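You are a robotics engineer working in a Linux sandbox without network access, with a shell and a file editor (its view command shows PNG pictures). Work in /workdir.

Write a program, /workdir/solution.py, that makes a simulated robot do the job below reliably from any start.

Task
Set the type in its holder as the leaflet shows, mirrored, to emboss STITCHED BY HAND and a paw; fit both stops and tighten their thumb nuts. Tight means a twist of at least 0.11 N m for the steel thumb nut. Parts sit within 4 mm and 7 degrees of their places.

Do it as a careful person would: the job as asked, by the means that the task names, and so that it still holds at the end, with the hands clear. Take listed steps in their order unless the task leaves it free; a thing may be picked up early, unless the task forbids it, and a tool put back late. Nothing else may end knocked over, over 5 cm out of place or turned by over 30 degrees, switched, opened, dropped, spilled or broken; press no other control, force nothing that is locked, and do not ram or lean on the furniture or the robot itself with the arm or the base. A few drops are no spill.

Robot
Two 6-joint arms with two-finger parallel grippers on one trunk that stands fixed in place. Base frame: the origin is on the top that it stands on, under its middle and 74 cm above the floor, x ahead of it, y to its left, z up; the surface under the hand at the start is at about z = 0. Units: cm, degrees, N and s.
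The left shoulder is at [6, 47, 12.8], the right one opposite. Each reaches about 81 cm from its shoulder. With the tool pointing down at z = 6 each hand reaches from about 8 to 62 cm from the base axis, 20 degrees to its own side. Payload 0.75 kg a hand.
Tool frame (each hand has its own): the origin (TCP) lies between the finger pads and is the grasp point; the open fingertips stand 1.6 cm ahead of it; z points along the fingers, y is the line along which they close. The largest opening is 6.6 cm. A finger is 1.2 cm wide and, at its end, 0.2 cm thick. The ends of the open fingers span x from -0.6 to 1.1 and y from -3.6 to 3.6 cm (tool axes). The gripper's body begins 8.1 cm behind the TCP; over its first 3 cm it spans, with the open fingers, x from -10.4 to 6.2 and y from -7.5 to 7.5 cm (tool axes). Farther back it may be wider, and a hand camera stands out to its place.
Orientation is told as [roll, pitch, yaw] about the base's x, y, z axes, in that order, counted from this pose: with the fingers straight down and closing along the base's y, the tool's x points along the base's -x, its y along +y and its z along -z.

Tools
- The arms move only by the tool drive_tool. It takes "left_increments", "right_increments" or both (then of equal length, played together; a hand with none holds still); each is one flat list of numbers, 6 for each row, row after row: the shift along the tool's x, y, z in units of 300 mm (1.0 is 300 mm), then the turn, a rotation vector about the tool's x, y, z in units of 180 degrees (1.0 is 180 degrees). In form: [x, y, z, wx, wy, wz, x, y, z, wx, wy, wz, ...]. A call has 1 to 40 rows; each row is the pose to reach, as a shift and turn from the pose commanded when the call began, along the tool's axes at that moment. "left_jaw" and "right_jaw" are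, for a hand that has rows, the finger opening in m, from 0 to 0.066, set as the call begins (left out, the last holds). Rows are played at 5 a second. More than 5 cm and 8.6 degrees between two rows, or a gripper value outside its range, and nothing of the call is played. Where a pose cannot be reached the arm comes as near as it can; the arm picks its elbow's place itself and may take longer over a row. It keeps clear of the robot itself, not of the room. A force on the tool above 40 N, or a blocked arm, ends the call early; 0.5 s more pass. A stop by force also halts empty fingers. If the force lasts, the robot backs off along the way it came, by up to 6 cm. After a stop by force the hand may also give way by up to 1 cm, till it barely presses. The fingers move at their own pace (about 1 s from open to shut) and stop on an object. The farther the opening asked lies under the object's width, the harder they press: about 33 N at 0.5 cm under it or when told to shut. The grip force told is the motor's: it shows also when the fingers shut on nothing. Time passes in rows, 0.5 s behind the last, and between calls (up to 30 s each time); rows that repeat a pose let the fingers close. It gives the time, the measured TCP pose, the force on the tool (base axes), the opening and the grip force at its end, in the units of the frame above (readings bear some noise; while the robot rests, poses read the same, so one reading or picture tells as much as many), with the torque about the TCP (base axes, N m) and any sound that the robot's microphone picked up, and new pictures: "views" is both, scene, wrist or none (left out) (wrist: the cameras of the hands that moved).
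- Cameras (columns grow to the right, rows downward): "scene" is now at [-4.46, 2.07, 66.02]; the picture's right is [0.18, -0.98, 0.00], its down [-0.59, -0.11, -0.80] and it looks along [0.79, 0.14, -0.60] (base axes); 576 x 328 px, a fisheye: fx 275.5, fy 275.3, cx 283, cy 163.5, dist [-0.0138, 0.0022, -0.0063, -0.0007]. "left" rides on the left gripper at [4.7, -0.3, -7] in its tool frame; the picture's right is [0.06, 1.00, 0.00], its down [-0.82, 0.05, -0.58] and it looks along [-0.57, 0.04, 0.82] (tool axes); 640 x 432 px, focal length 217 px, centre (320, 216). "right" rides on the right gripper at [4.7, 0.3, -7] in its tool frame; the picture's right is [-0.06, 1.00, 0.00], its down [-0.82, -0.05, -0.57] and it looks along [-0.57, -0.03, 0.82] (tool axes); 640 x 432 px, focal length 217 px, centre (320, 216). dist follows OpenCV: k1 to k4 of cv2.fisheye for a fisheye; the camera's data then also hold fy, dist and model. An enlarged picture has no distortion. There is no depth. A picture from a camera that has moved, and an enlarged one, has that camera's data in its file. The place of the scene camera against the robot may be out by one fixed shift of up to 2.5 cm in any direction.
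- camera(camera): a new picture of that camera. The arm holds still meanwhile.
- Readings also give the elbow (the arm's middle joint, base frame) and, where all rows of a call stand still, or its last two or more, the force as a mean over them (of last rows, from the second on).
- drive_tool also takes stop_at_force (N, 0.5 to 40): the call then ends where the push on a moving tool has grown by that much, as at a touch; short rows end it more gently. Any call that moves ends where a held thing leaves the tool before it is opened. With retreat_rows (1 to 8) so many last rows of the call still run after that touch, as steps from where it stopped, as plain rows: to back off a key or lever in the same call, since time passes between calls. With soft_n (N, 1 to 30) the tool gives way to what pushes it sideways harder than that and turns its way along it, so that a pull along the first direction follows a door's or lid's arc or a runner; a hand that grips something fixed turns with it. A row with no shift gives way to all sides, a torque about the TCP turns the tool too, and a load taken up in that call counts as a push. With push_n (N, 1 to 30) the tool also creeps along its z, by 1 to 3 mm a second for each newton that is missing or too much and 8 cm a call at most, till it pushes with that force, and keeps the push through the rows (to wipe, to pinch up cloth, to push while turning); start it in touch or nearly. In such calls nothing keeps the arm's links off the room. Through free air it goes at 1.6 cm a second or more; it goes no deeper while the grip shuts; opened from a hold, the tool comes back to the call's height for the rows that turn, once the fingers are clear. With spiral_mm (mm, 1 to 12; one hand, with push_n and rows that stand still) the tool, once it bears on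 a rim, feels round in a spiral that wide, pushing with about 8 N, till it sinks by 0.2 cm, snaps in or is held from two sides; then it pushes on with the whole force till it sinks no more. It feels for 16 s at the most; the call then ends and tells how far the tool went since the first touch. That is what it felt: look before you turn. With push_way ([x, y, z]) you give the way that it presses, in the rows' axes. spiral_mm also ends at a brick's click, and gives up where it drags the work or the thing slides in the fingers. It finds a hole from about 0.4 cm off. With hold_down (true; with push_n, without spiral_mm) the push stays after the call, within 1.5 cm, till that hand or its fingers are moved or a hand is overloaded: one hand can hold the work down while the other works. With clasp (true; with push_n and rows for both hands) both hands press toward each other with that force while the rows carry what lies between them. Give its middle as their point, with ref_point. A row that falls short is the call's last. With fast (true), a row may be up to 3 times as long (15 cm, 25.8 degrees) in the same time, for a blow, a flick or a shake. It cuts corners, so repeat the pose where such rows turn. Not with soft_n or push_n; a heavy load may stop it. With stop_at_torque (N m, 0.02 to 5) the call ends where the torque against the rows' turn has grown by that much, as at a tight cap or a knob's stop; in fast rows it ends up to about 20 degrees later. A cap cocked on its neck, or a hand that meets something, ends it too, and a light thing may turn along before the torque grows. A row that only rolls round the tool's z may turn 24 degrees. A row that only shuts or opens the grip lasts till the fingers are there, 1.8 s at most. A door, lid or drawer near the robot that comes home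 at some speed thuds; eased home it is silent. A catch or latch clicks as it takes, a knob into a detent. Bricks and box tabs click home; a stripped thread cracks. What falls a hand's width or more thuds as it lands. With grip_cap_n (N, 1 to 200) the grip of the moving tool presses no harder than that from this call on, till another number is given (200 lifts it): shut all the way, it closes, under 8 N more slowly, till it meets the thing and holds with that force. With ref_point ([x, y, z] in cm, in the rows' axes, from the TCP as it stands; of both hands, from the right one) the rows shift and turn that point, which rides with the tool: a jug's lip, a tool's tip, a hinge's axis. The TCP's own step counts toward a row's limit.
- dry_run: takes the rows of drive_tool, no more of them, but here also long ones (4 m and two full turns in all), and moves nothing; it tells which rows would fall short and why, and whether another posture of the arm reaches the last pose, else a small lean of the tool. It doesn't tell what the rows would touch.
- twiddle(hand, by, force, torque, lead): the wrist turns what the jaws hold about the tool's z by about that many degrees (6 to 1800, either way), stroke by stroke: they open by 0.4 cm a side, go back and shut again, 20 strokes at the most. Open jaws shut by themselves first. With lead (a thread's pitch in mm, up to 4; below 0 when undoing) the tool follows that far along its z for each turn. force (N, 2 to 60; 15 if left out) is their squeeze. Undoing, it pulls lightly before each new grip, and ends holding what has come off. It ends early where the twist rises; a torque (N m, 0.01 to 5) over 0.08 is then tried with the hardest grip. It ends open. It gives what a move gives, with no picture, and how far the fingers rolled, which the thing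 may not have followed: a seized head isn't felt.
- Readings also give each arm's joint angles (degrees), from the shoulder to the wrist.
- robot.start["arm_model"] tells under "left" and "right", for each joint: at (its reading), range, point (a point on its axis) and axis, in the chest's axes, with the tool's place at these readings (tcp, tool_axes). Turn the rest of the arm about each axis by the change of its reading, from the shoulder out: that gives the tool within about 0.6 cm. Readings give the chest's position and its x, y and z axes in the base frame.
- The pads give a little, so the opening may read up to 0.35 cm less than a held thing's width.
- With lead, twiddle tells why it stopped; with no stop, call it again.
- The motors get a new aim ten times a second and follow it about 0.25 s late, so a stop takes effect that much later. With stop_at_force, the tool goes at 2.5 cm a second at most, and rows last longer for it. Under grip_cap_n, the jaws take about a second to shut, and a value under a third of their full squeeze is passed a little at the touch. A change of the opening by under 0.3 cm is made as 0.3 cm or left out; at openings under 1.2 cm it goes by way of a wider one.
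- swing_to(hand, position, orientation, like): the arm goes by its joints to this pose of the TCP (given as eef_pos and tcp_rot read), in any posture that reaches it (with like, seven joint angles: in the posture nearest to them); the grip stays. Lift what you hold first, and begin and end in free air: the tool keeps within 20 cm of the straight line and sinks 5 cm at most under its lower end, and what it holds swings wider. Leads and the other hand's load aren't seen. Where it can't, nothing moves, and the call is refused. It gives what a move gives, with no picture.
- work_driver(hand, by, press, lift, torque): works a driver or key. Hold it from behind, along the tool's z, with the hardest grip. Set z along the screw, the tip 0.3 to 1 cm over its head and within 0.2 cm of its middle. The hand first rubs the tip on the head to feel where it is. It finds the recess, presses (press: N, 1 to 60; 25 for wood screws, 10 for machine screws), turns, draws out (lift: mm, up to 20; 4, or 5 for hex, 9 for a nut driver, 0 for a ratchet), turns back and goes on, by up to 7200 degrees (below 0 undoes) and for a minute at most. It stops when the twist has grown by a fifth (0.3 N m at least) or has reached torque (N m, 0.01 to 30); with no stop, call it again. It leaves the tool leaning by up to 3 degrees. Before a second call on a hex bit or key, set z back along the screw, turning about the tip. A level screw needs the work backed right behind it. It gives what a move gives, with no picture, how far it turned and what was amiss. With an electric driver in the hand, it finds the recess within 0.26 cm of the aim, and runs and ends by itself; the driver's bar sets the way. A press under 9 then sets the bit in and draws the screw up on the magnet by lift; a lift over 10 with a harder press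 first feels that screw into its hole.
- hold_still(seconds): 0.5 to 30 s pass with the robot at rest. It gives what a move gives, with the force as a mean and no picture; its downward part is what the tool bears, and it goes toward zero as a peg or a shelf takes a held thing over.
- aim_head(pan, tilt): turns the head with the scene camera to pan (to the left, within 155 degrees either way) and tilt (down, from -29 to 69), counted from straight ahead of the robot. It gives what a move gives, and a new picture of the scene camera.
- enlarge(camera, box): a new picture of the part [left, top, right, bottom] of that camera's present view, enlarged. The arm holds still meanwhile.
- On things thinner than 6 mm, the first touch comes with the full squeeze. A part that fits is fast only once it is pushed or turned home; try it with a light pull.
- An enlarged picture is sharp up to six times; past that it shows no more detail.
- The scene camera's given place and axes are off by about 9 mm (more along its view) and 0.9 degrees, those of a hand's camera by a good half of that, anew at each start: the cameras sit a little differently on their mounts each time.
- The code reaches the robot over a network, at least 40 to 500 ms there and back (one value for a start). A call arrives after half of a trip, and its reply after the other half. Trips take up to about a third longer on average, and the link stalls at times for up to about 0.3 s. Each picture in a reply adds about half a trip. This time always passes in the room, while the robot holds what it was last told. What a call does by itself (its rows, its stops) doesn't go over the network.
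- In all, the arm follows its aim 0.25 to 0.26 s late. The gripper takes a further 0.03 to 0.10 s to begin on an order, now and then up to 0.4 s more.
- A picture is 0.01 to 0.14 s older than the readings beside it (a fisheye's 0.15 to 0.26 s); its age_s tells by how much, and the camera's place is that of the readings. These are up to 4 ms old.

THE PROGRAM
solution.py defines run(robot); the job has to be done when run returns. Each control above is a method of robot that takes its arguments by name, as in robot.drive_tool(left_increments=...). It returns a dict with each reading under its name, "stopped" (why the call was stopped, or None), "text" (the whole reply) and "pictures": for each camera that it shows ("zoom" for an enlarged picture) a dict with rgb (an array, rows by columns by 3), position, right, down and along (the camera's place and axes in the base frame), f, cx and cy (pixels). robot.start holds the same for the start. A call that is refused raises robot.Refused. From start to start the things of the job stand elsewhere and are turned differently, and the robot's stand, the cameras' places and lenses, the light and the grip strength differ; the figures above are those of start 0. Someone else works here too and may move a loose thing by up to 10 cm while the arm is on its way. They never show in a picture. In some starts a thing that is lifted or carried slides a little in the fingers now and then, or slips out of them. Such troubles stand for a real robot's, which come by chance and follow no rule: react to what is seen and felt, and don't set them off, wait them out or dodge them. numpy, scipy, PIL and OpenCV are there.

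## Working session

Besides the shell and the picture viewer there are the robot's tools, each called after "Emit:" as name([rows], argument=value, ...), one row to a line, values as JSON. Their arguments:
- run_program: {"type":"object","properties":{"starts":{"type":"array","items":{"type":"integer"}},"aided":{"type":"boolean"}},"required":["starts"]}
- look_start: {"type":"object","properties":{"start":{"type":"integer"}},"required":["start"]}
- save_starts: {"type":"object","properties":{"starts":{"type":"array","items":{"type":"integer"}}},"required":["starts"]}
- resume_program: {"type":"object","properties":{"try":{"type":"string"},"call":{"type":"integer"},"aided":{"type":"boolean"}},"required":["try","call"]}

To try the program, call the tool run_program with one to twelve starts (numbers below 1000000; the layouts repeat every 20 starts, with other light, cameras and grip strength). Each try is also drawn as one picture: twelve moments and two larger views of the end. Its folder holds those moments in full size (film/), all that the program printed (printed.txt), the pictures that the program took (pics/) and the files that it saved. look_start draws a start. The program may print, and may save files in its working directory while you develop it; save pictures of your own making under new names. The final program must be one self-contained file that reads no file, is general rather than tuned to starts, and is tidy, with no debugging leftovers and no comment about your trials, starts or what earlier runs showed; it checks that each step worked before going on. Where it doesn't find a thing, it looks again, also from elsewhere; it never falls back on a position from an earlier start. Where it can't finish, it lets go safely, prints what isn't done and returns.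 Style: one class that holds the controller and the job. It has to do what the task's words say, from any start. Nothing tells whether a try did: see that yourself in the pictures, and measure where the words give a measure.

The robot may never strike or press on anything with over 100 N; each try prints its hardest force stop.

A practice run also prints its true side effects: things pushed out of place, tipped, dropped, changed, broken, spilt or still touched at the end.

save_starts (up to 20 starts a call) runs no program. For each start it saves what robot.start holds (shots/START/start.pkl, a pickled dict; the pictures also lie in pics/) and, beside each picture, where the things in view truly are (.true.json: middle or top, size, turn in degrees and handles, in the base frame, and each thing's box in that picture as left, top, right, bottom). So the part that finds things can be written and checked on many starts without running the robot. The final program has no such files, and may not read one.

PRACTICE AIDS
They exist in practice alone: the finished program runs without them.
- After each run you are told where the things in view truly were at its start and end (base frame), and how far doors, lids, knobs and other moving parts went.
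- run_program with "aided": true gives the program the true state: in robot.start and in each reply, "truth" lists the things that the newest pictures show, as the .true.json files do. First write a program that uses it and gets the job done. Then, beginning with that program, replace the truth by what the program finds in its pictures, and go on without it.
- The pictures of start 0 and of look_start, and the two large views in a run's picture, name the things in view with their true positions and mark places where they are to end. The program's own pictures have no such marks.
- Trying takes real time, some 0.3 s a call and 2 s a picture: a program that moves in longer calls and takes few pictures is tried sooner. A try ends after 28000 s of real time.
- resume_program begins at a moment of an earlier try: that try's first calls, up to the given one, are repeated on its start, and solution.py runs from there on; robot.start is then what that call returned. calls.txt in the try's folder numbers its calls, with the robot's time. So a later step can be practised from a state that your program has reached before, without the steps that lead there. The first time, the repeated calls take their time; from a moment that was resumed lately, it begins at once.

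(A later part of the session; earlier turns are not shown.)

View /workdir/tmp/scenes0.png

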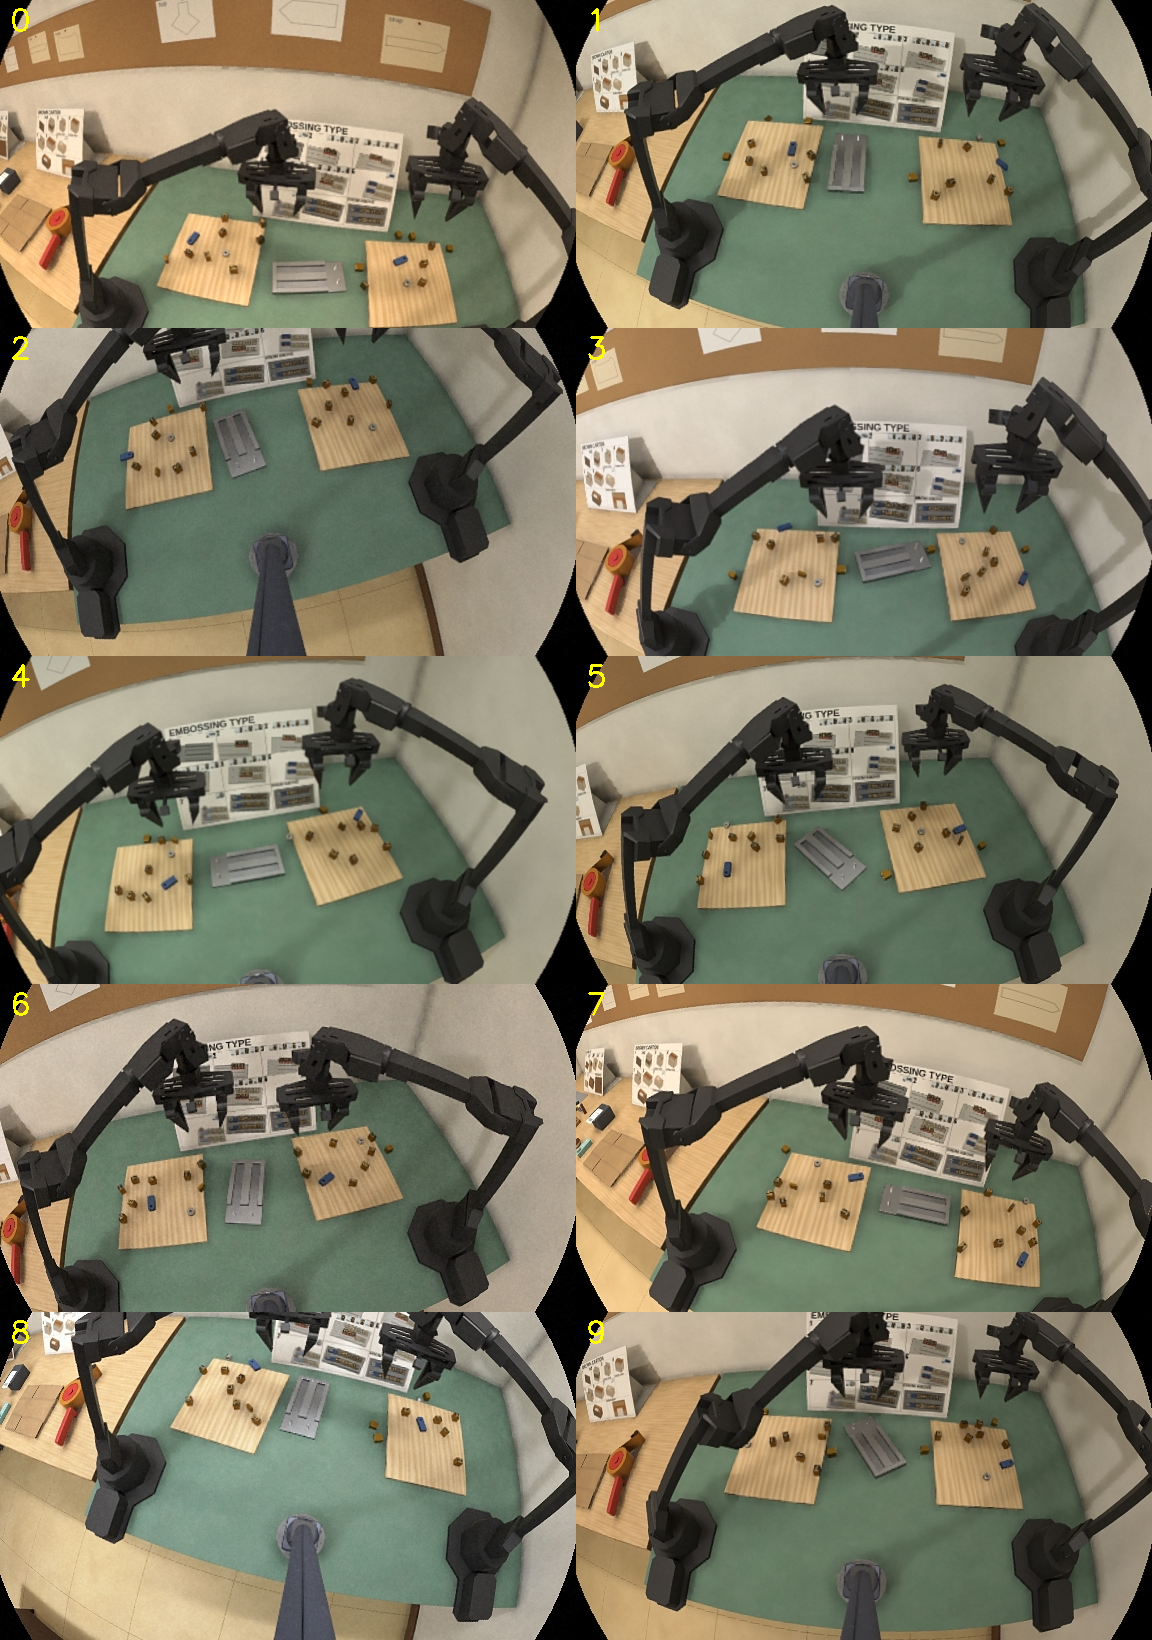

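View /workdir/tmp/scenes10.png

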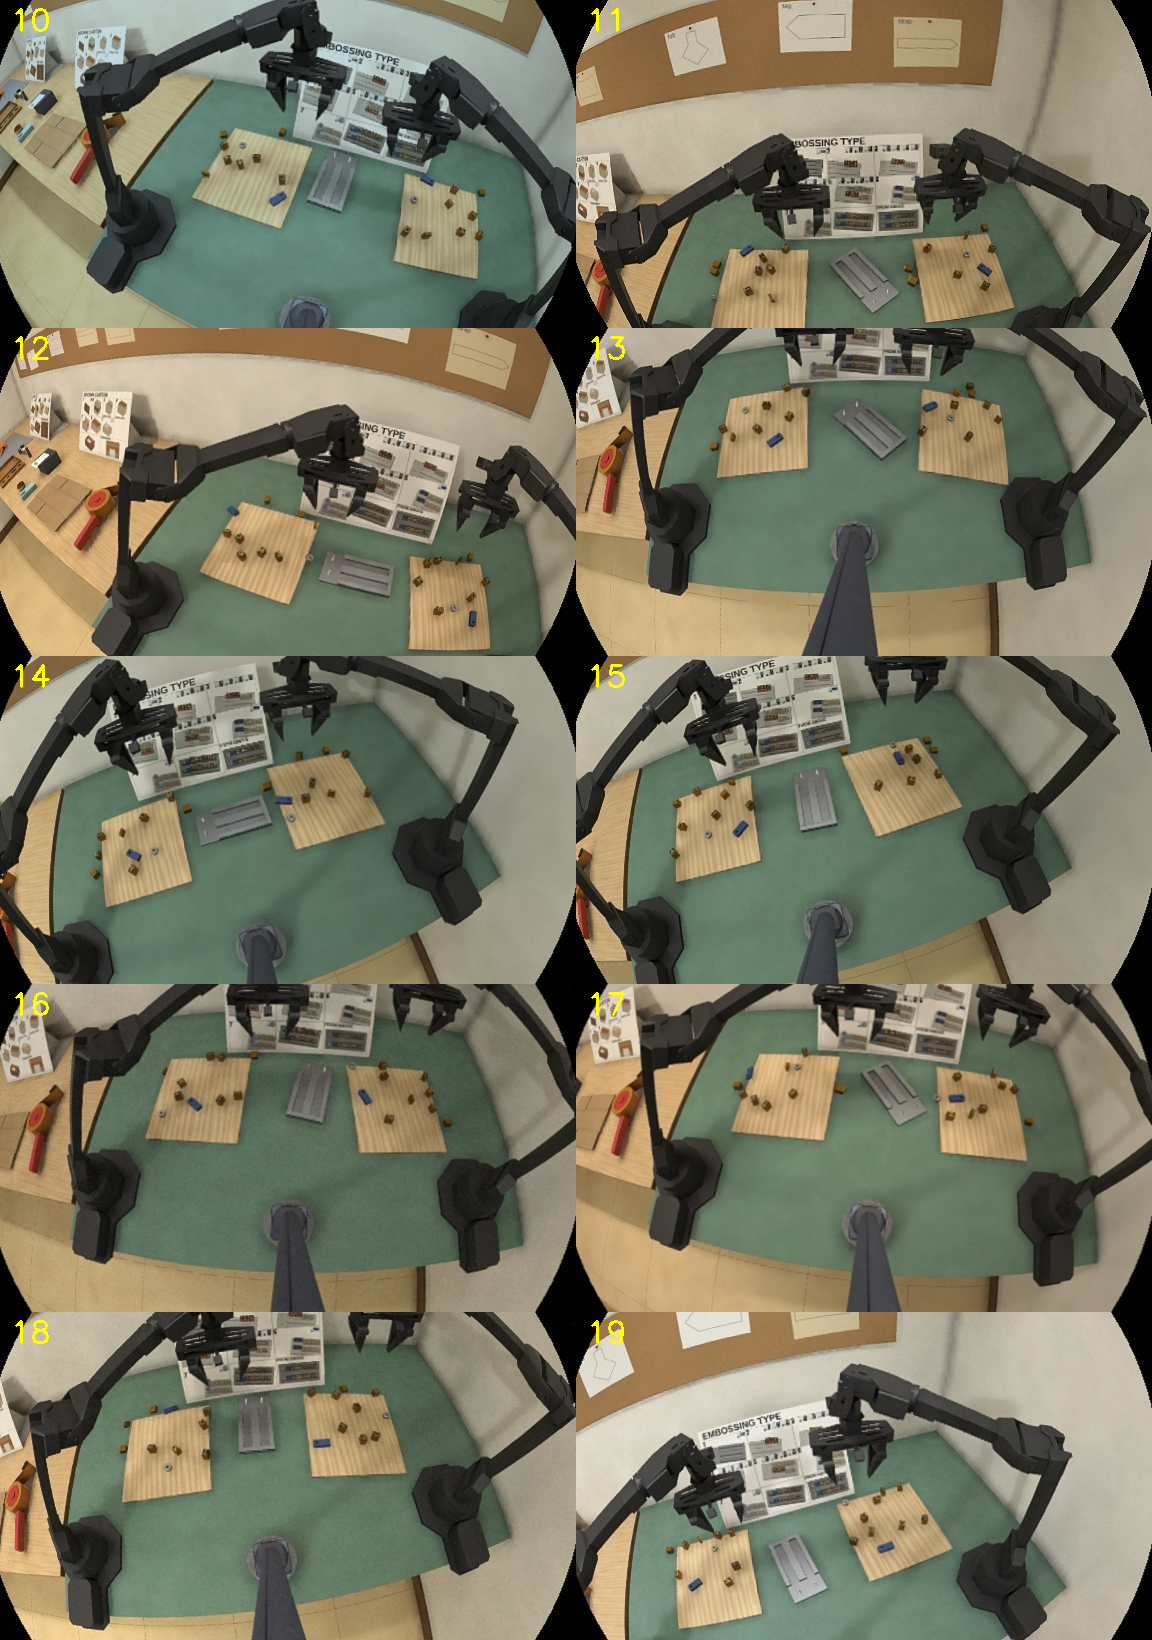

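```bash
cd /workdir; cat > solution.py <<'E'
import numpy as np, pickle, os, sys, time
from scipy.spatial.transform import Rotation as Rot
R0=np.diag([-1.,1.,-1.])
def rot(rpy): return Rot.from_euler('xyz',rpy,degrees=True).as_matrix()@R0
def run(robot):
    print(os.getcwd(), os.listdir('.'), sys.version)
    print([a for a in dir(robot) if not a.startswith('_')])
    st=robot.start
    if 'truth' in st:
        print(st['truth'])
    r=robot.swing_to(hand='left',position=[25,35,25],orientation=[0,0,0])
    print(r['text'])
    r=robot.swing_to(hand='right',position=[25,-38,25],orientation=[0,0,0])
    print(r['text'])
    r=robot.aim_head(pan=0,tilt=45)
    print(r['text'])
    p=r['pictures']['scene']
    for box in [(200,70,370,200),(200,70,290,135),(280,70,370,135),(200,125,290,190),(280,125,370,190),(235,190,335,250)]:
        r=robot.enlarge(camera='scene',box=list(box))
        print(r['text']); print({k:(v if k!='rgb' else v.shape) for k,v in r['pictures']['zoom'].items()})
    print(r.keys())
    if 'truth' in r: print(r['truth'])
E
```

```text
(no output)
```

Emit:
run_program(starts=[4], aided=true)

```text
start 4: the program ran to its end; ended at 5 s after 9 calls; force stops 0; side effects: none; picture: runs/003_start4/film.png
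truly, at the start (base frame, cm): type holder middle [32.5, -2.0, 1.4], turned -90.0 degrees; letter s block middle [27.3, -29.7, 2.0], turned -82.0 degrees; letter t block middle [26.8, 24.8, 2.0], turned 121.0 degrees; letter i block middle [38.7, -30.7, 2.0], turned 125.0 degrees; letter t block middle [29.9, 33.8, 2.0], turned -83.0 degrees; letter c block middle [27.8, 29.6, 2.0], turned 91.0 degrees; letter h block middle [37.7, -36.4, 2.0], turned -79.0 degrees; letter e block middle [44.6, 21.1, 2.0], turned -177.0 degrees; letter d block middle [30.2, -25.1, 2.0], turned 126.0 degrees; letter b block middle [47.0, -27.9, 0.7], turned 168.0 degrees; letter y block middle [35.1, 24.6, 2.0], turned -98.0 degrees; space block middle [43.8, 17.1, 1.7], turned -32.0 degrees; letter h block middle [29.0, -41.0, 2.0], turned -14.0 degrees; letter a block middle [37.5, -20.5, 2.0], turned -134.0 degrees; letter n block middle [30.4, 13.0, 2.0], turned 109.0 degrees; letter d block middle [36.0, -40.2, 2.0], turned 154.0 degrees
truly, at the end (base frame, cm): type holder middle [32.5, -2.0, 1.4], turned -90.0 degrees; letter s block middle [27.3, -29.7, 2.0], turned -82.0 degrees; letter t block middle [26.8, 24.8, 2.0], turned 121.0 degrees; letter i block middle [38.7, -30.7, 2.0], turned 125.0 degrees; letter t block middle [29.9, 33.8, 2.0], turned -83.0 degrees; letter c block middle [27.8, 29.6, 2.0], turned 91.0 degrees; letter h block middle [37.7, -36.4, 2.0], turned -79.0 degrees; letter e block middle [44.6, 21.1, 2.0], turned -177.0 degrees; letter d block middle [30.2, -25.1, 2.0], turned 126.0 degrees; letter b block middle [47.0, -27.9, 0.7], turned 168.0 degrees; letter y block middle [35.1, 24.6, 2.0], turned -98.0 degrees; space block middle [43.8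, 17.1, 1.7], turned -32.0 degrees; letter h block middle [29.0, -41.0, 2.0], turned -14.0 degrees; letter a block middle [37.5, -20.5, 2.0], turned -134.0 degrees; letter n block middle [30.4, 13.0, 2.0], turned 109.0 degrees; letter d block middle [36.0, -40.2, 2.0], turned 154.0 degrees
sition': array([-5.200e+00, -2.000e-02,  6.443e+01]), 'right': array([-0.0013, -1.    ,  0.    ]), 'down': array([-0.7074,  0.0009, -0.7068]), 'along': array([ 0.7068, -0.0009, -0.7074]), 'f': 1513.4, 'cx': 276.1, 'cy': -34.9, 'age_s': 0.177, 'rgb': (576, 576, 3)}
dict_keys(['stopped', 'text', '5.49 times; it has an f, cx and cy of its own', 'truth', 'pictures'])
[{'name': 'type holder', 'centre': [32.5, -2.0, 1.4], 'size': [18.8, 9.2, 2.7], 'yaw': -90.0, 'tilt': 0, 'foot_top_z': [0.0, 2.7]}, {'name': 'letter s block', 'centre': [27.3, -29.7, 2.0], 'size': [1.5, 2.0, 2.3], 'yaw': -82.0, 'tilt': 0, 'foot_top_z': [0.8, 3.1]}, {'name': 'letter t block', 'centre': [26.8, 24.8, 2.0], 'size': [1.5, 2.0, 2.3], 'yaw': 121.0, 'tilt': 0, 'foot_top_z': [0.8, 3.1]}, {'name': 'letter i block', 'centre': [38.7, -30.7, 2.0], 'size': [1.0, 2.0, 2.3], 'yaw': 125.0, 'tilt': 0, 'foot_top_z': [0.8, 3.1]}, {'name': 'letter t block', 'centre': [29.9, 33.8, 2.0], 'size': [1.5, 2.0, 2.3], 'yaw': -83.0, 'tilt': 0, 'foot_top_z': [0.8, 3.1]}, {'name': 'letter c block', 'centre': [27.8, 29.6, 2.0], 'size': [1.6, 2.0, 2.3], 'yaw': 91.0, 'tilt': 0, 'foot_top_z': [0.8, 3.1]}, {'name': 'letter h block', 'centre': [37.7, -36.4, 2.0], 'size': [1.6, 2.0, 2.3], 'yaw': -79.0, 'tilt': 0, 'foot_top_z': [0.8, 3.1]}, {'name': 'letter e block', 'centre': [44.6, 21.1, 2.0], 'size': [1.4, 2.0, 2.3], 'yaw': -177.0, 'tilt': 0, 'foot_top_z': [0.8, 3.1]}, {'name': 'letter d block', 'centre': [30.2, -25.1, 2.0], 'size': [1.6, 2.0, 2.3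], 'yaw': 126.0, 'tilt': 0, 'foot_top_z': [0.8, 3.1]}, {'name': 'letter b block', 'centre': [47.0, -27.9, 0.7], 'size': [1.4, 2.0, 2.3], 'yaw': 168.0, 'tilt': 90, 'foot_top_z': [0.0, 1.4]}, {'name': 'letter y block', 'centre': [35.1, 24.6, 2.0], 'size': [1.5, 2.0, 2.3], 'yaw': -98.0, 'tilt': 0, 'foot_top_z': [0.8, 3.1]}, {'name': 'space block', 'centre': [43.8, 17.1, 1.7], 'size': [0.8, 2.0, 1.9], 'yaw': -32.0, 'tilt': 0, 'foot_top_z': [0.8, 2.7]}, {'name': 'letter h block', 'centre': [29.0, -41.0, 2.0], 'size': [1.6, 2.0, 2.3], 'yaw': -14.0, 'tilt': 0, 'foot_top_z': [0.8, 3.1]}, {'name': 'letter a block', 'centre': [37.5, -20.5, 2.0], 'size': [1.6, 2.0, 2.3], 'yaw': -134.0, 'tilt': 0, 'foot_top_z': [0.8, 3.1]}, {'name': 'letter n block', 'centre': [30.4, 13.0, 2.0], 'size': [1.6, 2.0, 2.3], 'yaw': 109.0, 'tilt': 0, 'foot_top_z': [0.8, 3.1]}, {'name': 'letter d block', 'centre': [36.0, -40.2, 2.0], 'size': [1.6, 2.0, 2.3], 'yaw': 154.0, 'tilt': 0, 'foot_top_z': [0.8, 3.1]}]
```

```bash
cd /workdir; ls -R runs/003_start4; cut -c1-600 runs/003_start4/printed.txt | head -120; cat runs/003_start4/calls.txt
```

```text
runs/003_start4:
calls.txt
film
film.png
pics
printed.txt
solution.py

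runs/003_start4/film:
00_0s.png
01_0s.png
02_0s.png
03_4s.png
04_4s.png
05_4s.png
06_4s.png
07_4s.png
08_4s.png
09_5s.png
10_5s.png
11_5s.png

runs/003_start4/pics:
000_left.json
000_left.png
000_right.json
000_right.png
000_scene.json
000_scene.png
003_scene.json
003_scene.png
004_zoom.json
004_zoom.png
005_zoom.json
005_zoom.png
006_zoom.json
006_zoom.png
007_zoom.json
007_zoom.png
008_zoom.json
008_zoom.png
009_zoom.json
009_zoom.png
/workdir/runs/003_start4 ['.link', 'solution.py', 'printed.txt', 'pics'] 3.13.15 (main, Aug  5 2026, 12:25:43) [GCC 15.3.0]
['Refused', 'start']
[{'name': 'type holder', 'centre': [32.5, -2.0, 1.4], 'size': [18.8, 9.2, 2.7], 'yaw': -90.0, 'tilt': 0, 'foot_top_z': [0.0, 2.7]}, {'name': 'letter s block', 'centre': [27.3, -29.7, 2.0], 'size': [1.5, 2.0, 2.3], 'yaw': -82.0, 'tilt': 0, 'foot_top_z': [0.8, 3.1]}, {'name': 'letter t block', 'centre': [26.8, 24.8, 2.0], 'size': [1.5, 2.0, 2.3], 'yaw': 121.0, 'tilt': 0, 'foot_top_z': [0.8, 3.1]}, {'name': 'letter i block', 'centre': [38.7, -30.7, 2.0], 'size': [1.0, 2.0, 2.3], 'yaw': 125.0, 'tilt': 0, 'foot_top_z': [0.8, 3.1]}, {'name': 'letter t block', 'centre': [29.9, 33.8, 2.0], 'size': [1.
clock: 1.7
left_eef_pos: [25.24, 34.81, 24.59]
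left_tcp_rot: [0.5, 1.0, -0.2]
left_force: [6.6, -4.4, 3.8]
left_wrist_torque: [0.15, 0.06, 0.03]
left_finger_gap: 6.6
left_finger_force: 0.0
left_joint angles: [32.2, -23.9, 0.0, 110.3, 0.1, 94.8, 32.0]
left_elbow: [0.29, 50.58, 42.59]
right_eef_pos: [34.73, -23.3, 24.59]
right_tcp_rot: [-0.3, 0.3, 0.0]
right_force: [0.7, 0.3, -0.2]
right_wrist_torque: [-0.14, 0.07, -0.02]
right_finger_gap: 6.6
right_finger_force: 0.0
right_joint angles: [39.5, 2.9, 0.0, 83.1, 0.0, 94.5, 39.5]
right_elbow: [11.81, -42.2, 42.5]
chest position: [0.01, -0.0, 12.81]
chest axes: [[1.0, 0.0001, 0.0], [-0.0001, 1.0, 0.0], [0.0, 0.0, 1.0]]
head pan, tilt: [-13.3, 50.4]
clock: 3.0
left_eef_pos: [25.2, 34.85, 24.55]
left_tcp_rot: [0.5, 1.1, -0.1]
left_force: [5.0, -4.8, 4.0]
left_wrist_torque: [0.13, 0.07, 0.02]
left_finger_gap: 6.6
left_finger_force: 0.1
left_joint angles: [32.2, -24.0, 0.0, 110.4, 0.2, 94.8, 32.0]
left_elbow: [0.29, 50.58, 42.59]
right_eef_pos: [25.3, -37.76, 24.65]
right_tcp_rot: [-0.4, 0.6, 0.1]
right_force: [5.1, 3.1, 2.9]
right_wrist_torque: [0.13, -0.18, -0.01]
right_finger_gap: 6.6
right_finger_force: 0.1
right_joint angles: [25.7, -26.8, 0.0, 112.3, -0.1, 95.3, 25.5]
right_elbow: [-1.41, -50.59, 42.28]
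chest position: [0.01, -0.0, 12.81]
chest axes: [[1.0, -0.0001, 0.0], [0.0001, 1.0, 0.0], [0.0, 0.0, 1.0]]
head pan, tilt: [-13.3, 50.4]
clock: 4.5
left_eef_pos: [25.21, 34.86, 24.56]
left_tcp_rot: [0.5, 1.1, -0.1]
left_force: [5.3, -2.7, 1.4]
left_wrist_torque: [-0.11, -0.11, 0.02]
left_finger_gap: 6.6
left_finger_force: 0.0
left_joint angles: [32.2, -24.1, 0.0, 110.5, 0.2, 94.8, 32.0]
left_elbow: [0.19, 50.6, 42.6]
right_eef_pos: [25.21, -37.87, 24.59]
right_tcp_rot: [-0.5, 0.7, 0.1]
right_force: [5.0, 3.2, 2.0]
right_wrist_torque: [0.11, -0.23, -0.01]
right_finger_gap: 6.6
right_finger_force: 0.0
right_joint angles: [25.5, -27.0, 0.0, 112.6, -0.1, 95.3, 25.4]
right_elbow: [-1.51, -50.61, 42.21]
chest position: [0.01, -0.0, 12.81]
chest axes: [[1.0, 0.0, 0.0], [0.0, 1.0, 0.0], [0.0, 0.0, 1.0]]
head pan, tilt: [-0.1, 45.0]
3.14 times; it has an f, cx and cy of its own
{'position': array([-5.200e+00, -2.000e-02,  6.443e+01]), 'right': array([-0.0013, -1.    ,  0.    ]), 'down': array([-0.7074,  0.0009, -0.7068]), 'along': array([ 0.7068, -0.0009, -0.7074]), 'f': 864.2, 'cx': 280.8, 'cy': 386.9, 'age_s': 0.196, 'rgb': (576, 576, 3)}
5.95 times; it has an f, cx and cy of its own
{'position': array([-5.200e+00, -2.000e-02,  6.443e+01]), 'right': array([-0.0013, -1.    ,  0.    ]), 'down': array([-0.7074,  0.0009, -0.7068]), 'along': array([ 0.7068, -0.0009, -0.7074]), 'f': 1638.1, 'cx': 532.3, 'cy': 672.7, 'age_s': 0.193, 'rgb': (576, 576, 3)}
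5.93 times; it has an f, cx and cy of its own
{'position': array([-5.200e+00, -2.000e-02,  6.443e+01]), 'right': array([-0.0013, -1.    ,  0.    ]), 'down': array([-0.7074,  0.0009, -0.7068]), 'along': array([ 0.7068, -0.0009, -0.7074]), 'f': 1633.6, 'cx': 18.0, 'cy': 672.9, 'age_s': 0.166, 'rgb': (576, 576, 3)}
6.17 times; it has an f, cx and cy of its own
{'position': array([-5.200e+00, -2.000e-02,  6.443e+01]), 'right': array([-0.0013, -1.    ,  0.    ]), 'down': array([-0.7074,  0.0009, -0.7068]), 'along': array([ 0.7068, -0.0009, -0.7074]), 'f': 1698.8, 'cx': 532.4, 'cy': 326.8, 'age_s': 0.196, 'rgb': (576, 576, 3)}
6.14 times; it has an f, cx and cy of its own
{'position': array([-5.200e+00, -2.000e-02,  6.443e+01]), 'right': array([-0.0013, -1.    ,  0.    ]), 'down': array([-0.7074,  0.0009, -0.7068]), 'along': array([ 0.7068, -0.0009, -0.7074]), 'f': 1691.5, 'cx': 18.6, 'cy': 326.6, 'age_s': 0.17, 'rgb': (576, 576, 3)}
5.49 times; it has an f, cx and cy of its own
{'position': array([-5.200e+00, -2.000e-02,  6.443e+01]), 'right': array([-0.0013, -1.    ,  0.    ]), 'down': array([-0.7074,  0.0009, -0.7068]), 'along': array([ 0.7068, -0.0009, -0.7074]), 'f': 1513.4, 'cx': 276.1, 'cy': -34.9, 'age_s': 0.177, 'rgb': (576, 576, 3)}
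dict_keys(['stopped', 'text', '5.49 times; it has an f, cx and cy of its own', 'truth', 'pictures'])
[{'name': 'type holder', 'centre': [32.5, -2.0, 1.4], 'size': [18.8, 9.2, 2.7], 'yaw': -90.0, 'tilt': 0, 'foot_top_z': [0.0, 2.7]}, {'name': 'letter s block', 'centre': [27.3, -29.7, 2.0], 'size': [1.5, 2.0, 2.3], 'yaw': -82.0, 'tilt': 0, 'foot_top_z': [0.8, 3.1]}, {'name': 'letter t block', 'centre': [26.8, 24.8, 2.0], 'size': [1.5, 2.0, 2.3], 'yaw': 121.0, 'tilt': 0, 'foot_top_z': [0.8, 3.1]}, {'name': 'letter i block', 'centre': [38.7, -30.7, 2.0], 'size': [1.0, 2.0, 2.3], 'yaw': 125.0, 'tilt': 0, 'foot_top_z': [0.8, 3.1]}, {'name': 'letter t block', 'centre': [29.9, 33.8, 2.0], 'size': [1.
1 1.7 s swing_to
2 3.0 s swing_to
3 4.5 s aim_head
4 4.7 s enlarge
5 4.8 s enlarge
6 5.0 s enlarge
7 5.1 s enlarge
8 5.2 s enlarge
9 5.4 s enlarge
```

View /workdir/runs/003_start4/film.png

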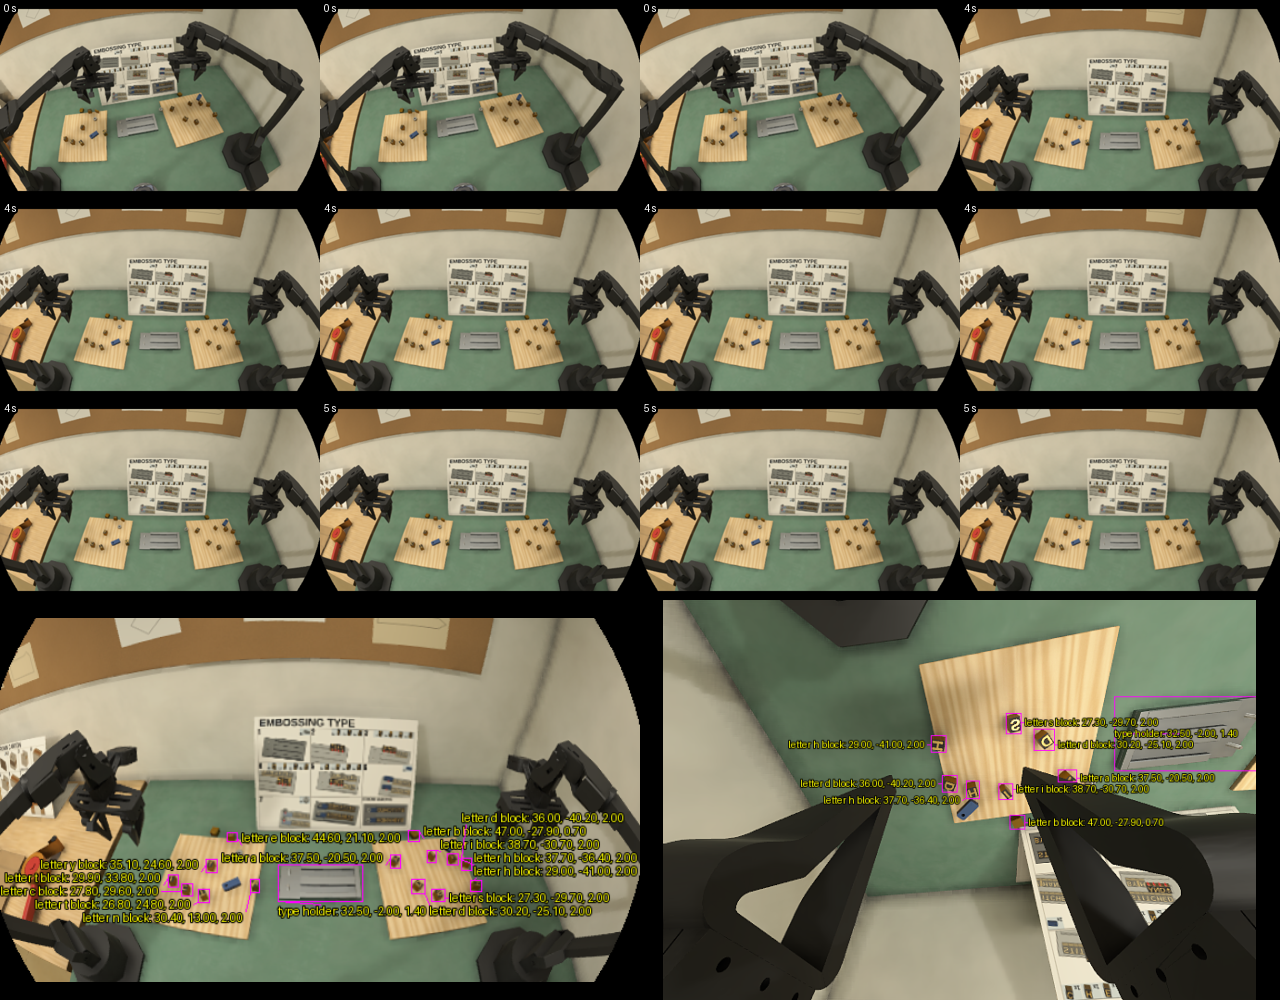

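View /workdir/runs/003_start4/pics/004_zoom.png

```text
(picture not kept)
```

```bash
cd /workdir; python3 - <<'E'
import cv2,numpy as np
p='runs/003_start4/pics/'
ims=[cv2.imread(p+'%03d_zoom.png'%i) for i in (5,6,7,8)]
g=np.vstack([np.hstack(ims[:2]),np.hstack(ims[2:])])
cv2.imwrite('tmp/a.png',cv2.resize(g,None,fx=1.4,fy=1.4,interpolation=cv2.INTER_CUBIC))
E
```

```text
(no output)
```

View /workdir/tmp/a.png

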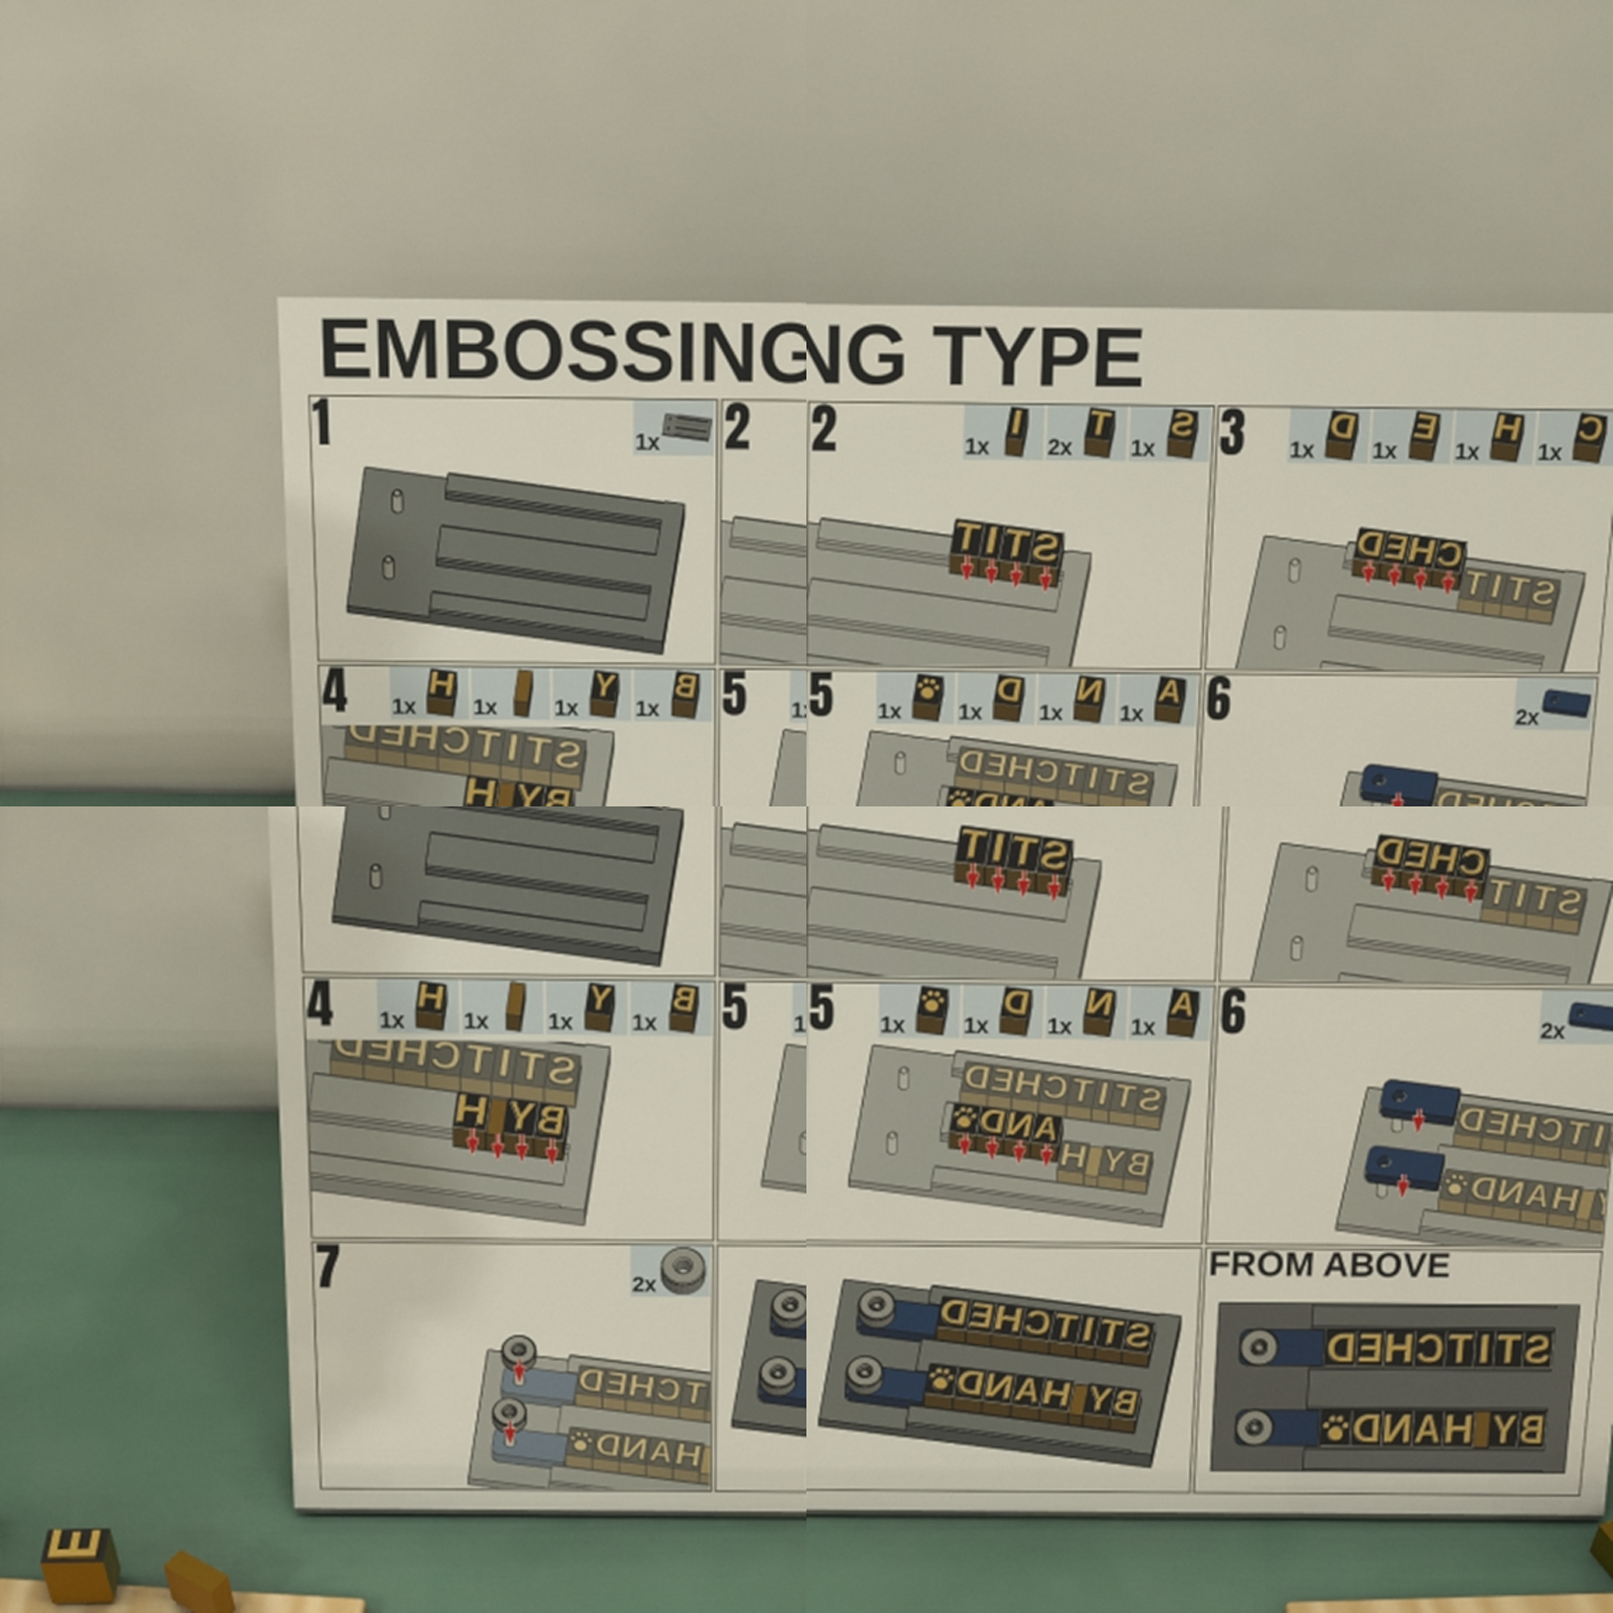

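View /workdir/runs/003_start4/pics/009_zoom.png

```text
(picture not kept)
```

```bash
mkdir -p /workdir/dev; cd /workdir; cat > dev/ex.py <<'E'
import numpy as np, pickle, os, sys, time
from scipy.spatial.transform import Rotation as Rot
R0=np.diag([-1.,1.,-1.])
def rot(rpy): return Rot.from_euler('xyz',rpy,degrees=True).as_matrix()@R0
def rpy(R): return Rot.from_matrix(R@R0).as_euler('xyz',degrees=True)
class Ex:
    def __init__(s,robot):
        s.r=robot; s.last=robot.start; s.cmd={}; s.log=[]
        for h in ('left','right'): s.cmd[h]=s.pose(h)
    def pose(s,h): return np.array(s.last[h+'_eef_pos'],float),rot(s.last[h+'_tcp_rot'])
    def swing(s,h,p,o):
        s.last=s.r.swing_to(hand=h,position=list(map(float,p)),orientation=list(map(float,o))); s.cmd[h]=(np.array(p,float),rot(o)); return s.last
    def go(s,h,p,R=None,step=2.5,astep=8,hold=1,jaw=None,**kw):
        p0,Q0=s.cmd[h]; p=np.array(p,float)
        if R is None: R=Q0
        if np.shape(R)==(3,): R=rot(R)
        d=Q0.T@(p-p0); w=Rot.from_matrix(Q0.T@R).as_rotvec(degrees=True)
        n=int(max(1,np.ceil(np.linalg.norm(d)/step),np.ceil(np.linalg.norm(w)/astep)))
        rows=[np.r_[d*t/30,w*t/180] for t in [k/n for k in range(1,n+1)]+[1]*hold]
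        a={h+'_increments':[float(v) for v in np.ravel(rows)]}
        if jaw is not None: a[h+'_jaw']=jaw/100
        s.last=s.r.drive_tool(**a,**kw); s.cmd[h]=(p,R); return s.last
    def keep(s,tag,r,cam):
        p=dict(r['pictures'][cam]); st={k:v for k,v in s.last.items() if k not in('pictures','text','truth','arm_model')}
        s.log.append(dict(tag=tag,pic=p,state=st,cmd={k:v for k,v in s.cmd.items()},truth=r.get('truth')))
        return p
    def shot(s,tag,h): return s.keep(tag,s.r.camera(camera=h),h)
    def zoom(s,tag,h,box): return s.keep(tag,s.r.enlarge(camera=h,box=[int(b) for b in box]),'zoom')
    def zoom_at(s,tag,h,P,half):
        p,R=s.pose(h); sg=1 if h=='right' else -1
        c=p+R@np.array([4.7,.3*sg,-7]); A=np.array([[-.06*sg,1,0],[-.82,-.05*sg,-.57],[-.57,-.03*sg,.82]])@R.T
        q=A@(np.array(P)-c); u=320+217*q[0]/q[2]; v=216+217*q[1]/q[2]
        u=np.clip(u,half,640-half); v=np.clip(v,min(half,216),432-min(half,216))
        return s.zoom(tag,h,[u-half,max(v-half,0),u+half,min(v+half,432)])
    def save(s): pickle.dump(s.log,open('log.pkl','wb'))
    def show(s,h,tag=''):
        l=s.last; p,R=s.cmd[h]
        print(tag,'t',l['clock'],'cmd',np.round(p,2),np.round(rpy(R),1),'got',l[h+'_eef_pos'],l[h+'_tcp_rot'],'F',l[h+'_force'],'T',l[h+'_wrist_torque'],'gap',l[h+'_finger_gap'],l[h+'_finger_force'],l['stopped'])
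E
cat > solution.py <<'E'
import sys; sys.path.insert(0,'/workdir/dev')
from ex import *
def run(robot):
    e=Ex(robot); t0=time.time()
    e.swing('left',[25,35,25],[0,0,0])
    h='right'
    e.swing(h,[32,-4,14],[0,0,0]); e.show(h)
    print(robot.dry_run(right_increments=[0,0.5,0,0,0,0,0,1,0,0,0,0])['text'])
    e.shot('a',h); print(time.time()-t0)
    e.zoom_at('a',h,[32.5,-2,1],110); print(time.time()-t0)
    e.go(h,[32,-2,6],[0,0,0],jaw=3); e.show(h); print(e.last['text'])
    e.shot('b',h)
    e.zoom('b',h,[104,0,536,432])
    e.go(h,[32,-3,6],[0,0,90],jaw=3); e.show(h)
    e.shot('c',h)
    e.zoom('c',h,[170,30,470,330])
    e.go(h,[32,4,6],[0,0,-90],jaw=6.6); e.show(h)
    e.shot('d',h)
    e.zoom('d',h,[170,30,470,330])
    e.go(h,[32,4,10],[0,0,-90],jaw=0,hold=6); e.show(h)
    e.zoom('e',h,[240,100,400,260])
    e.go(h,[32,4,10],[0,0,-90],jaw=2,hold=6); e.show(h)
    e.zoom('e',h,[240,100,400,260])
    e.go(h,[30,-27,12],[0,0,0],jaw=6.6); e.show(h)
    e.shot('f',h)
    e.zoom_at('f',h,[28.5,-27,2],80)
    e.go(h,[42,-37,9],[0,0,0],jaw=6.6); e.show(h)
    e.shot('g',h)
    e.zoom_at('g',h,[41,-37,2],90)
    e.go(h,[40,-15,9],[0,0,0],jaw=6.6); e.show(h)
    e.shot('h',h)
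    e.zoom_at('h',h,[38,-16,2],90)
    print(time.time()-t0)
    e.save()
E
```

```text
(no output)
```

Emit:
run_program(starts=[4], aided=true)

```text
start 4: the program ran to its end; ended at 28 s after 27 calls; force stops 0; side effects: none; picture: runs/004_start4/film.png
truly, at the start (base frame, cm): type holder middle [32.5, -2.0, 1.4], turned -90.0 degrees; letter s block middle [27.3, -29.7, 2.0], turned -82.0 degrees; letter t block middle [26.8, 24.8, 2.0], turned 121.0 degrees; letter i block middle [38.7, -30.7, 2.0], turned 125.0 degrees; letter t block middle [29.9, 33.8, 2.0], turned -83.0 degrees; letter c block middle [27.8, 29.6, 2.0], turned 91.0 degrees; letter h block middle [37.7, -36.4, 2.0], turned -79.0 degrees; letter e block middle [44.6, 21.1, 2.0], turned -177.0 degrees; letter d block middle [30.2, -25.1, 2.0], turned 126.0 degrees; letter b block middle [47.0, -27.9, 0.7], turned 168.0 degrees; letter y block middle [35.1, 24.6, 2.0], turned -98.0 degrees; space block middle [43.8, 17.1, 1.7], turned -32.0 degrees; letter h block middle [29.0, -41.0, 2.0], turned -14.0 degrees; letter a block middle [37.5, -20.5, 2.0], turned -134.0 degrees; letter n block middle [30.4, 13.0, 2.0], turned 109.0 degrees; letter d block middle [36.0, -40.2, 2.0], turned 154.0 degrees
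truly, at the end (base frame, cm): type holder middle [32.5, -2.0, 1.4], turned -90.0 degrees; letter s block middle [27.3, -29.7, 2.0], turned -82.0 degrees; letter t block middle [26.8, 24.8, 2.0], turned 121.0 degrees; letter i block middle [38.7, -30.7, 2.0], turned 125.0 degrees; letter t block middle [29.9, 33.8, 2.0], turned -83.0 degrees; letter c block middle [27.8, 29.6, 2.0], turned 91.0 degrees; letter h block middle [37.7, -36.4, 2.0], turned -79.0 degrees; letter e block middle [44.6, 21.1, 2.0], turned -177.0 degrees; letter d block middle [30.2, -25.1, 2.0], turned 126.0 degrees; letter b block middle [47.0, -27.9, 0.7], turned 168.0 degrees; letter y block middle [35.1, 24.6, 2.0], turned -98.0 degrees; space block middle [43.8, 17.1, 1.7], turned -32.0 degrees; letter h block middle [29.0, -41.0, 2.0], turned -14.0 degrees; letter a block middle [37.5, -20.5, 2.0], turned -134.0 degrees; letter n block middle [30.4, 13.0, 2.0], turned 109.0 degrees; letter d block middle [36.0, -40.2, 2.0], turned 154.0 degrees
 t 3.0 cmd [32. -4. 14.] [0. 0. 0.] got [31.96, -4.47, 13.42] [-1.0, 0.7, 0.1] F [-6.6, -10.3, -1.9] T [-0.21, 0.05, 0.05] gap 6.6 0.1 None
right hand would fall short: row 1, 2 (row 1: the arm is stretched; short by 7.5 cm and 0.0 degrees; no clear posture reaches the last pose from here)
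2.2299704551696777
2.666051149368286
 t 5.1 cmd [32. -2.  6.] [0. 0. 0.] got [32.11, -2.27, 5.66] [-0.5, 0.2, 0.1] F [1.5, 0.5, 3.3] T [-0.14, 0.19, -0.01] gap 3.01 0.1 None
clock: 5.1
left_eef_pos: [25.1, 34.83, 24.56]
left_tcp_rot: [0.7, 1.0, -0.2]
left_force: [5.1, -4.1, 3.3]
left_wrist_torque: [0.03, 0.12, 0.01]
left_finger_gap: 6.6
left_finger_force: 0.1
left_joint angles: [32.6, -24.2, 0.0, 110.5, 0.0, 94.9, 32.3]
left_elbow: [0.18, 50.69, 42.59]
right_eef_pos: [32.11, -2.27, 5.66]
right_tcp_rot: [-0.5, 0.2, 0.1]
right_force: [1.5, 0.5, 3.3]
right_wrist_torque: [-0.14, 0.19, -0.01]
right_finger_gap: 3.01
right_finger_force: 0.1
right_joint angles: [59.7, 37.3, 0.0, 67.0, 0.0, 76.3, 59.6]
right_elbow: [17.61, -27.2, 32.99]
right joints allow a turn about the tool's z of: [110.0, -230.0]
chest position: [0.01, -0.0, 12.81]
chest axes: [[1.0, 0.0, 0.0], [0.0, 1.0, 0.0], [0.0, 0.0, 1.0]]
head pan, tilt: [-13.3, 50.4]
 t 8.6 cmd [32. -3.  6.] [ 0.  0. 90.] got [31.71, -3.25, 4.03] [1.2, 2.1, 89.7] F [6.3, 11.6, -0.5] T [-0.23, 0.04, -0.03] gap 3.01 0.0 None
 t 14.3 cmd [32.  4.  6.] [  0.   0. -90.] got [31.99, 3.69, 5.2] [-0.3, -0.8, -89.9] F [-2.1, -5.7, 1.3] T [-0.18, 0.11, 0.01] gap 6.6 0.2 None
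 t 16.7 cmd [32.  4. 10.] [  0.   0. -90.] got [31.97, 3.78, 9.2] [-0.4, -0.6, -89.9] F [-8.8, -17.4, -3.6] T [0.18, -0.15, 0.01] gap 0.0 15.0 None
 t 19.2 cmd [32.  4. 10.] [  0.   0. -90.] got [31.91, 3.82, 9.17] [-0.5, -0.9, -89.8] F [-2.5, -4.7, 0.1] T [-0.17, -0.01, 0.0] gap 2.01 0.0 None
 t 22.8 cmd [ 30. -27.  12.] [0. 0. 0.] got [29.82, -26.97, 11.21] [-1.1, 1.2, 0.0] F [6.0, 6.0, -0.5] T [-0.01, 0.02, 0.0] gap 6.6 0.0 None
 t 25.2 cmd [ 42. -37.   9.] [0. 0. 0.] got [41.43, -37.11, 8.72] [-0.4, 0.9, 0.1] F [-7.6, -1.4, 1.0] T [-0.08, 0.19, -0.02] gap 6.6 0.0 None
 t 28.1 cmd [ 40. -15.   9.] [0. 0. 0.] got [39.76, -15.34, 8.26] [-0.6, 0.5, 0.1] F [-7.1, -8.0, -0.8] T [0.17, -0.16, -0.03] gap 6.6 0.0 None
18.636688709259033
```

```bash
cd /workdir; cat > dev/sheet.py <<'E'
import sys,cv2,numpy as np,glob,os
def sheet(ims,out,cols=3,w=640,labels=None):
    t=[]
    for i,im in enumerate(ims):
        if im.ndim==2: im=cv2.cvtColor(im,cv2.COLOR_GRAY2BGR)
        s=w/max(im.shape[:2]); im=cv2.resize(im,None,fx=s,fy=s,interpolation=cv2.INTER_AREA if s<1 else cv2.INTER_CUBIC)
        if labels: cv2.putText(im,str(labels[i]),(4,16),0,.5,(0,255,255),1,cv2.LINE_AA)
        t.append(im)
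    rows=[]
    for k in range(0,len(t),cols):
        r=t[k:k+cols]; H=max(i.shape[0] for i in r); c=np.zeros((H,w*cols,3),np.uint8)
        for j,i in enumerate(r): c[:i.shape[0],j*w:j*w+i.shape[1]]=i
        rows.append(c)
    cv2.imwrite(out,np.vstack(rows))
if __name__=='__main__':
    run=glob.glob('/workdir/runs/%s_*'%sys.argv[1])[0]; cols=int(sys.argv[2]); w=int(sys.argv[3]); fs=[]
    for n in sys.argv[4:]:
        if '-' in n:
            a,b=map(int,n.split('-')); 
            for k in range(a,b+1): fs+=sorted(glob.glob(run+'/pics/%03d_*.png'%k))
        else: fs+=sorted(glob.glob(run+'/pics/%03d_*.png'%int(n)))
    sheet([cv2.imread(f) for f in fs],'/workdir/tmp/a.png',cols,w,[os.path.basename(f)[:-4] for f in fs])
E
ls runs/004_start4/pics/*.png; python3 dev/sheet.py 004 3 640 4-14
```

```text
runs/004_start4/pics/000_left.png
runs/004_start4/pics/000_right.png
runs/004_start4/pics/000_scene.png
runs/004_start4/pics/004_right.png
runs/004_start4/pics/005_zoom.png
runs/004_start4/pics/008_right.png
runs/004_start4/pics/009_zoom.png
runs/004_start4/pics/011_right.png
runs/004_start4/pics/012_zoom.png
runs/004_start4/pics/015_right.png
runs/004_start4/pics/016_zoom.png
runs/004_start4/pics/018_zoom.png
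runs/004_start4/pics/020_zoom.png
runs/004_start4/pics/023_right.png
runs/004_start4/pics/024_zoom.png
runs/004_start4/pics/027_right.png
runs/004_start4/pics/028_zoom.png
runs/004_start4/pics/030_right.png
runs/004_start4/pics/031_zoom.png
```

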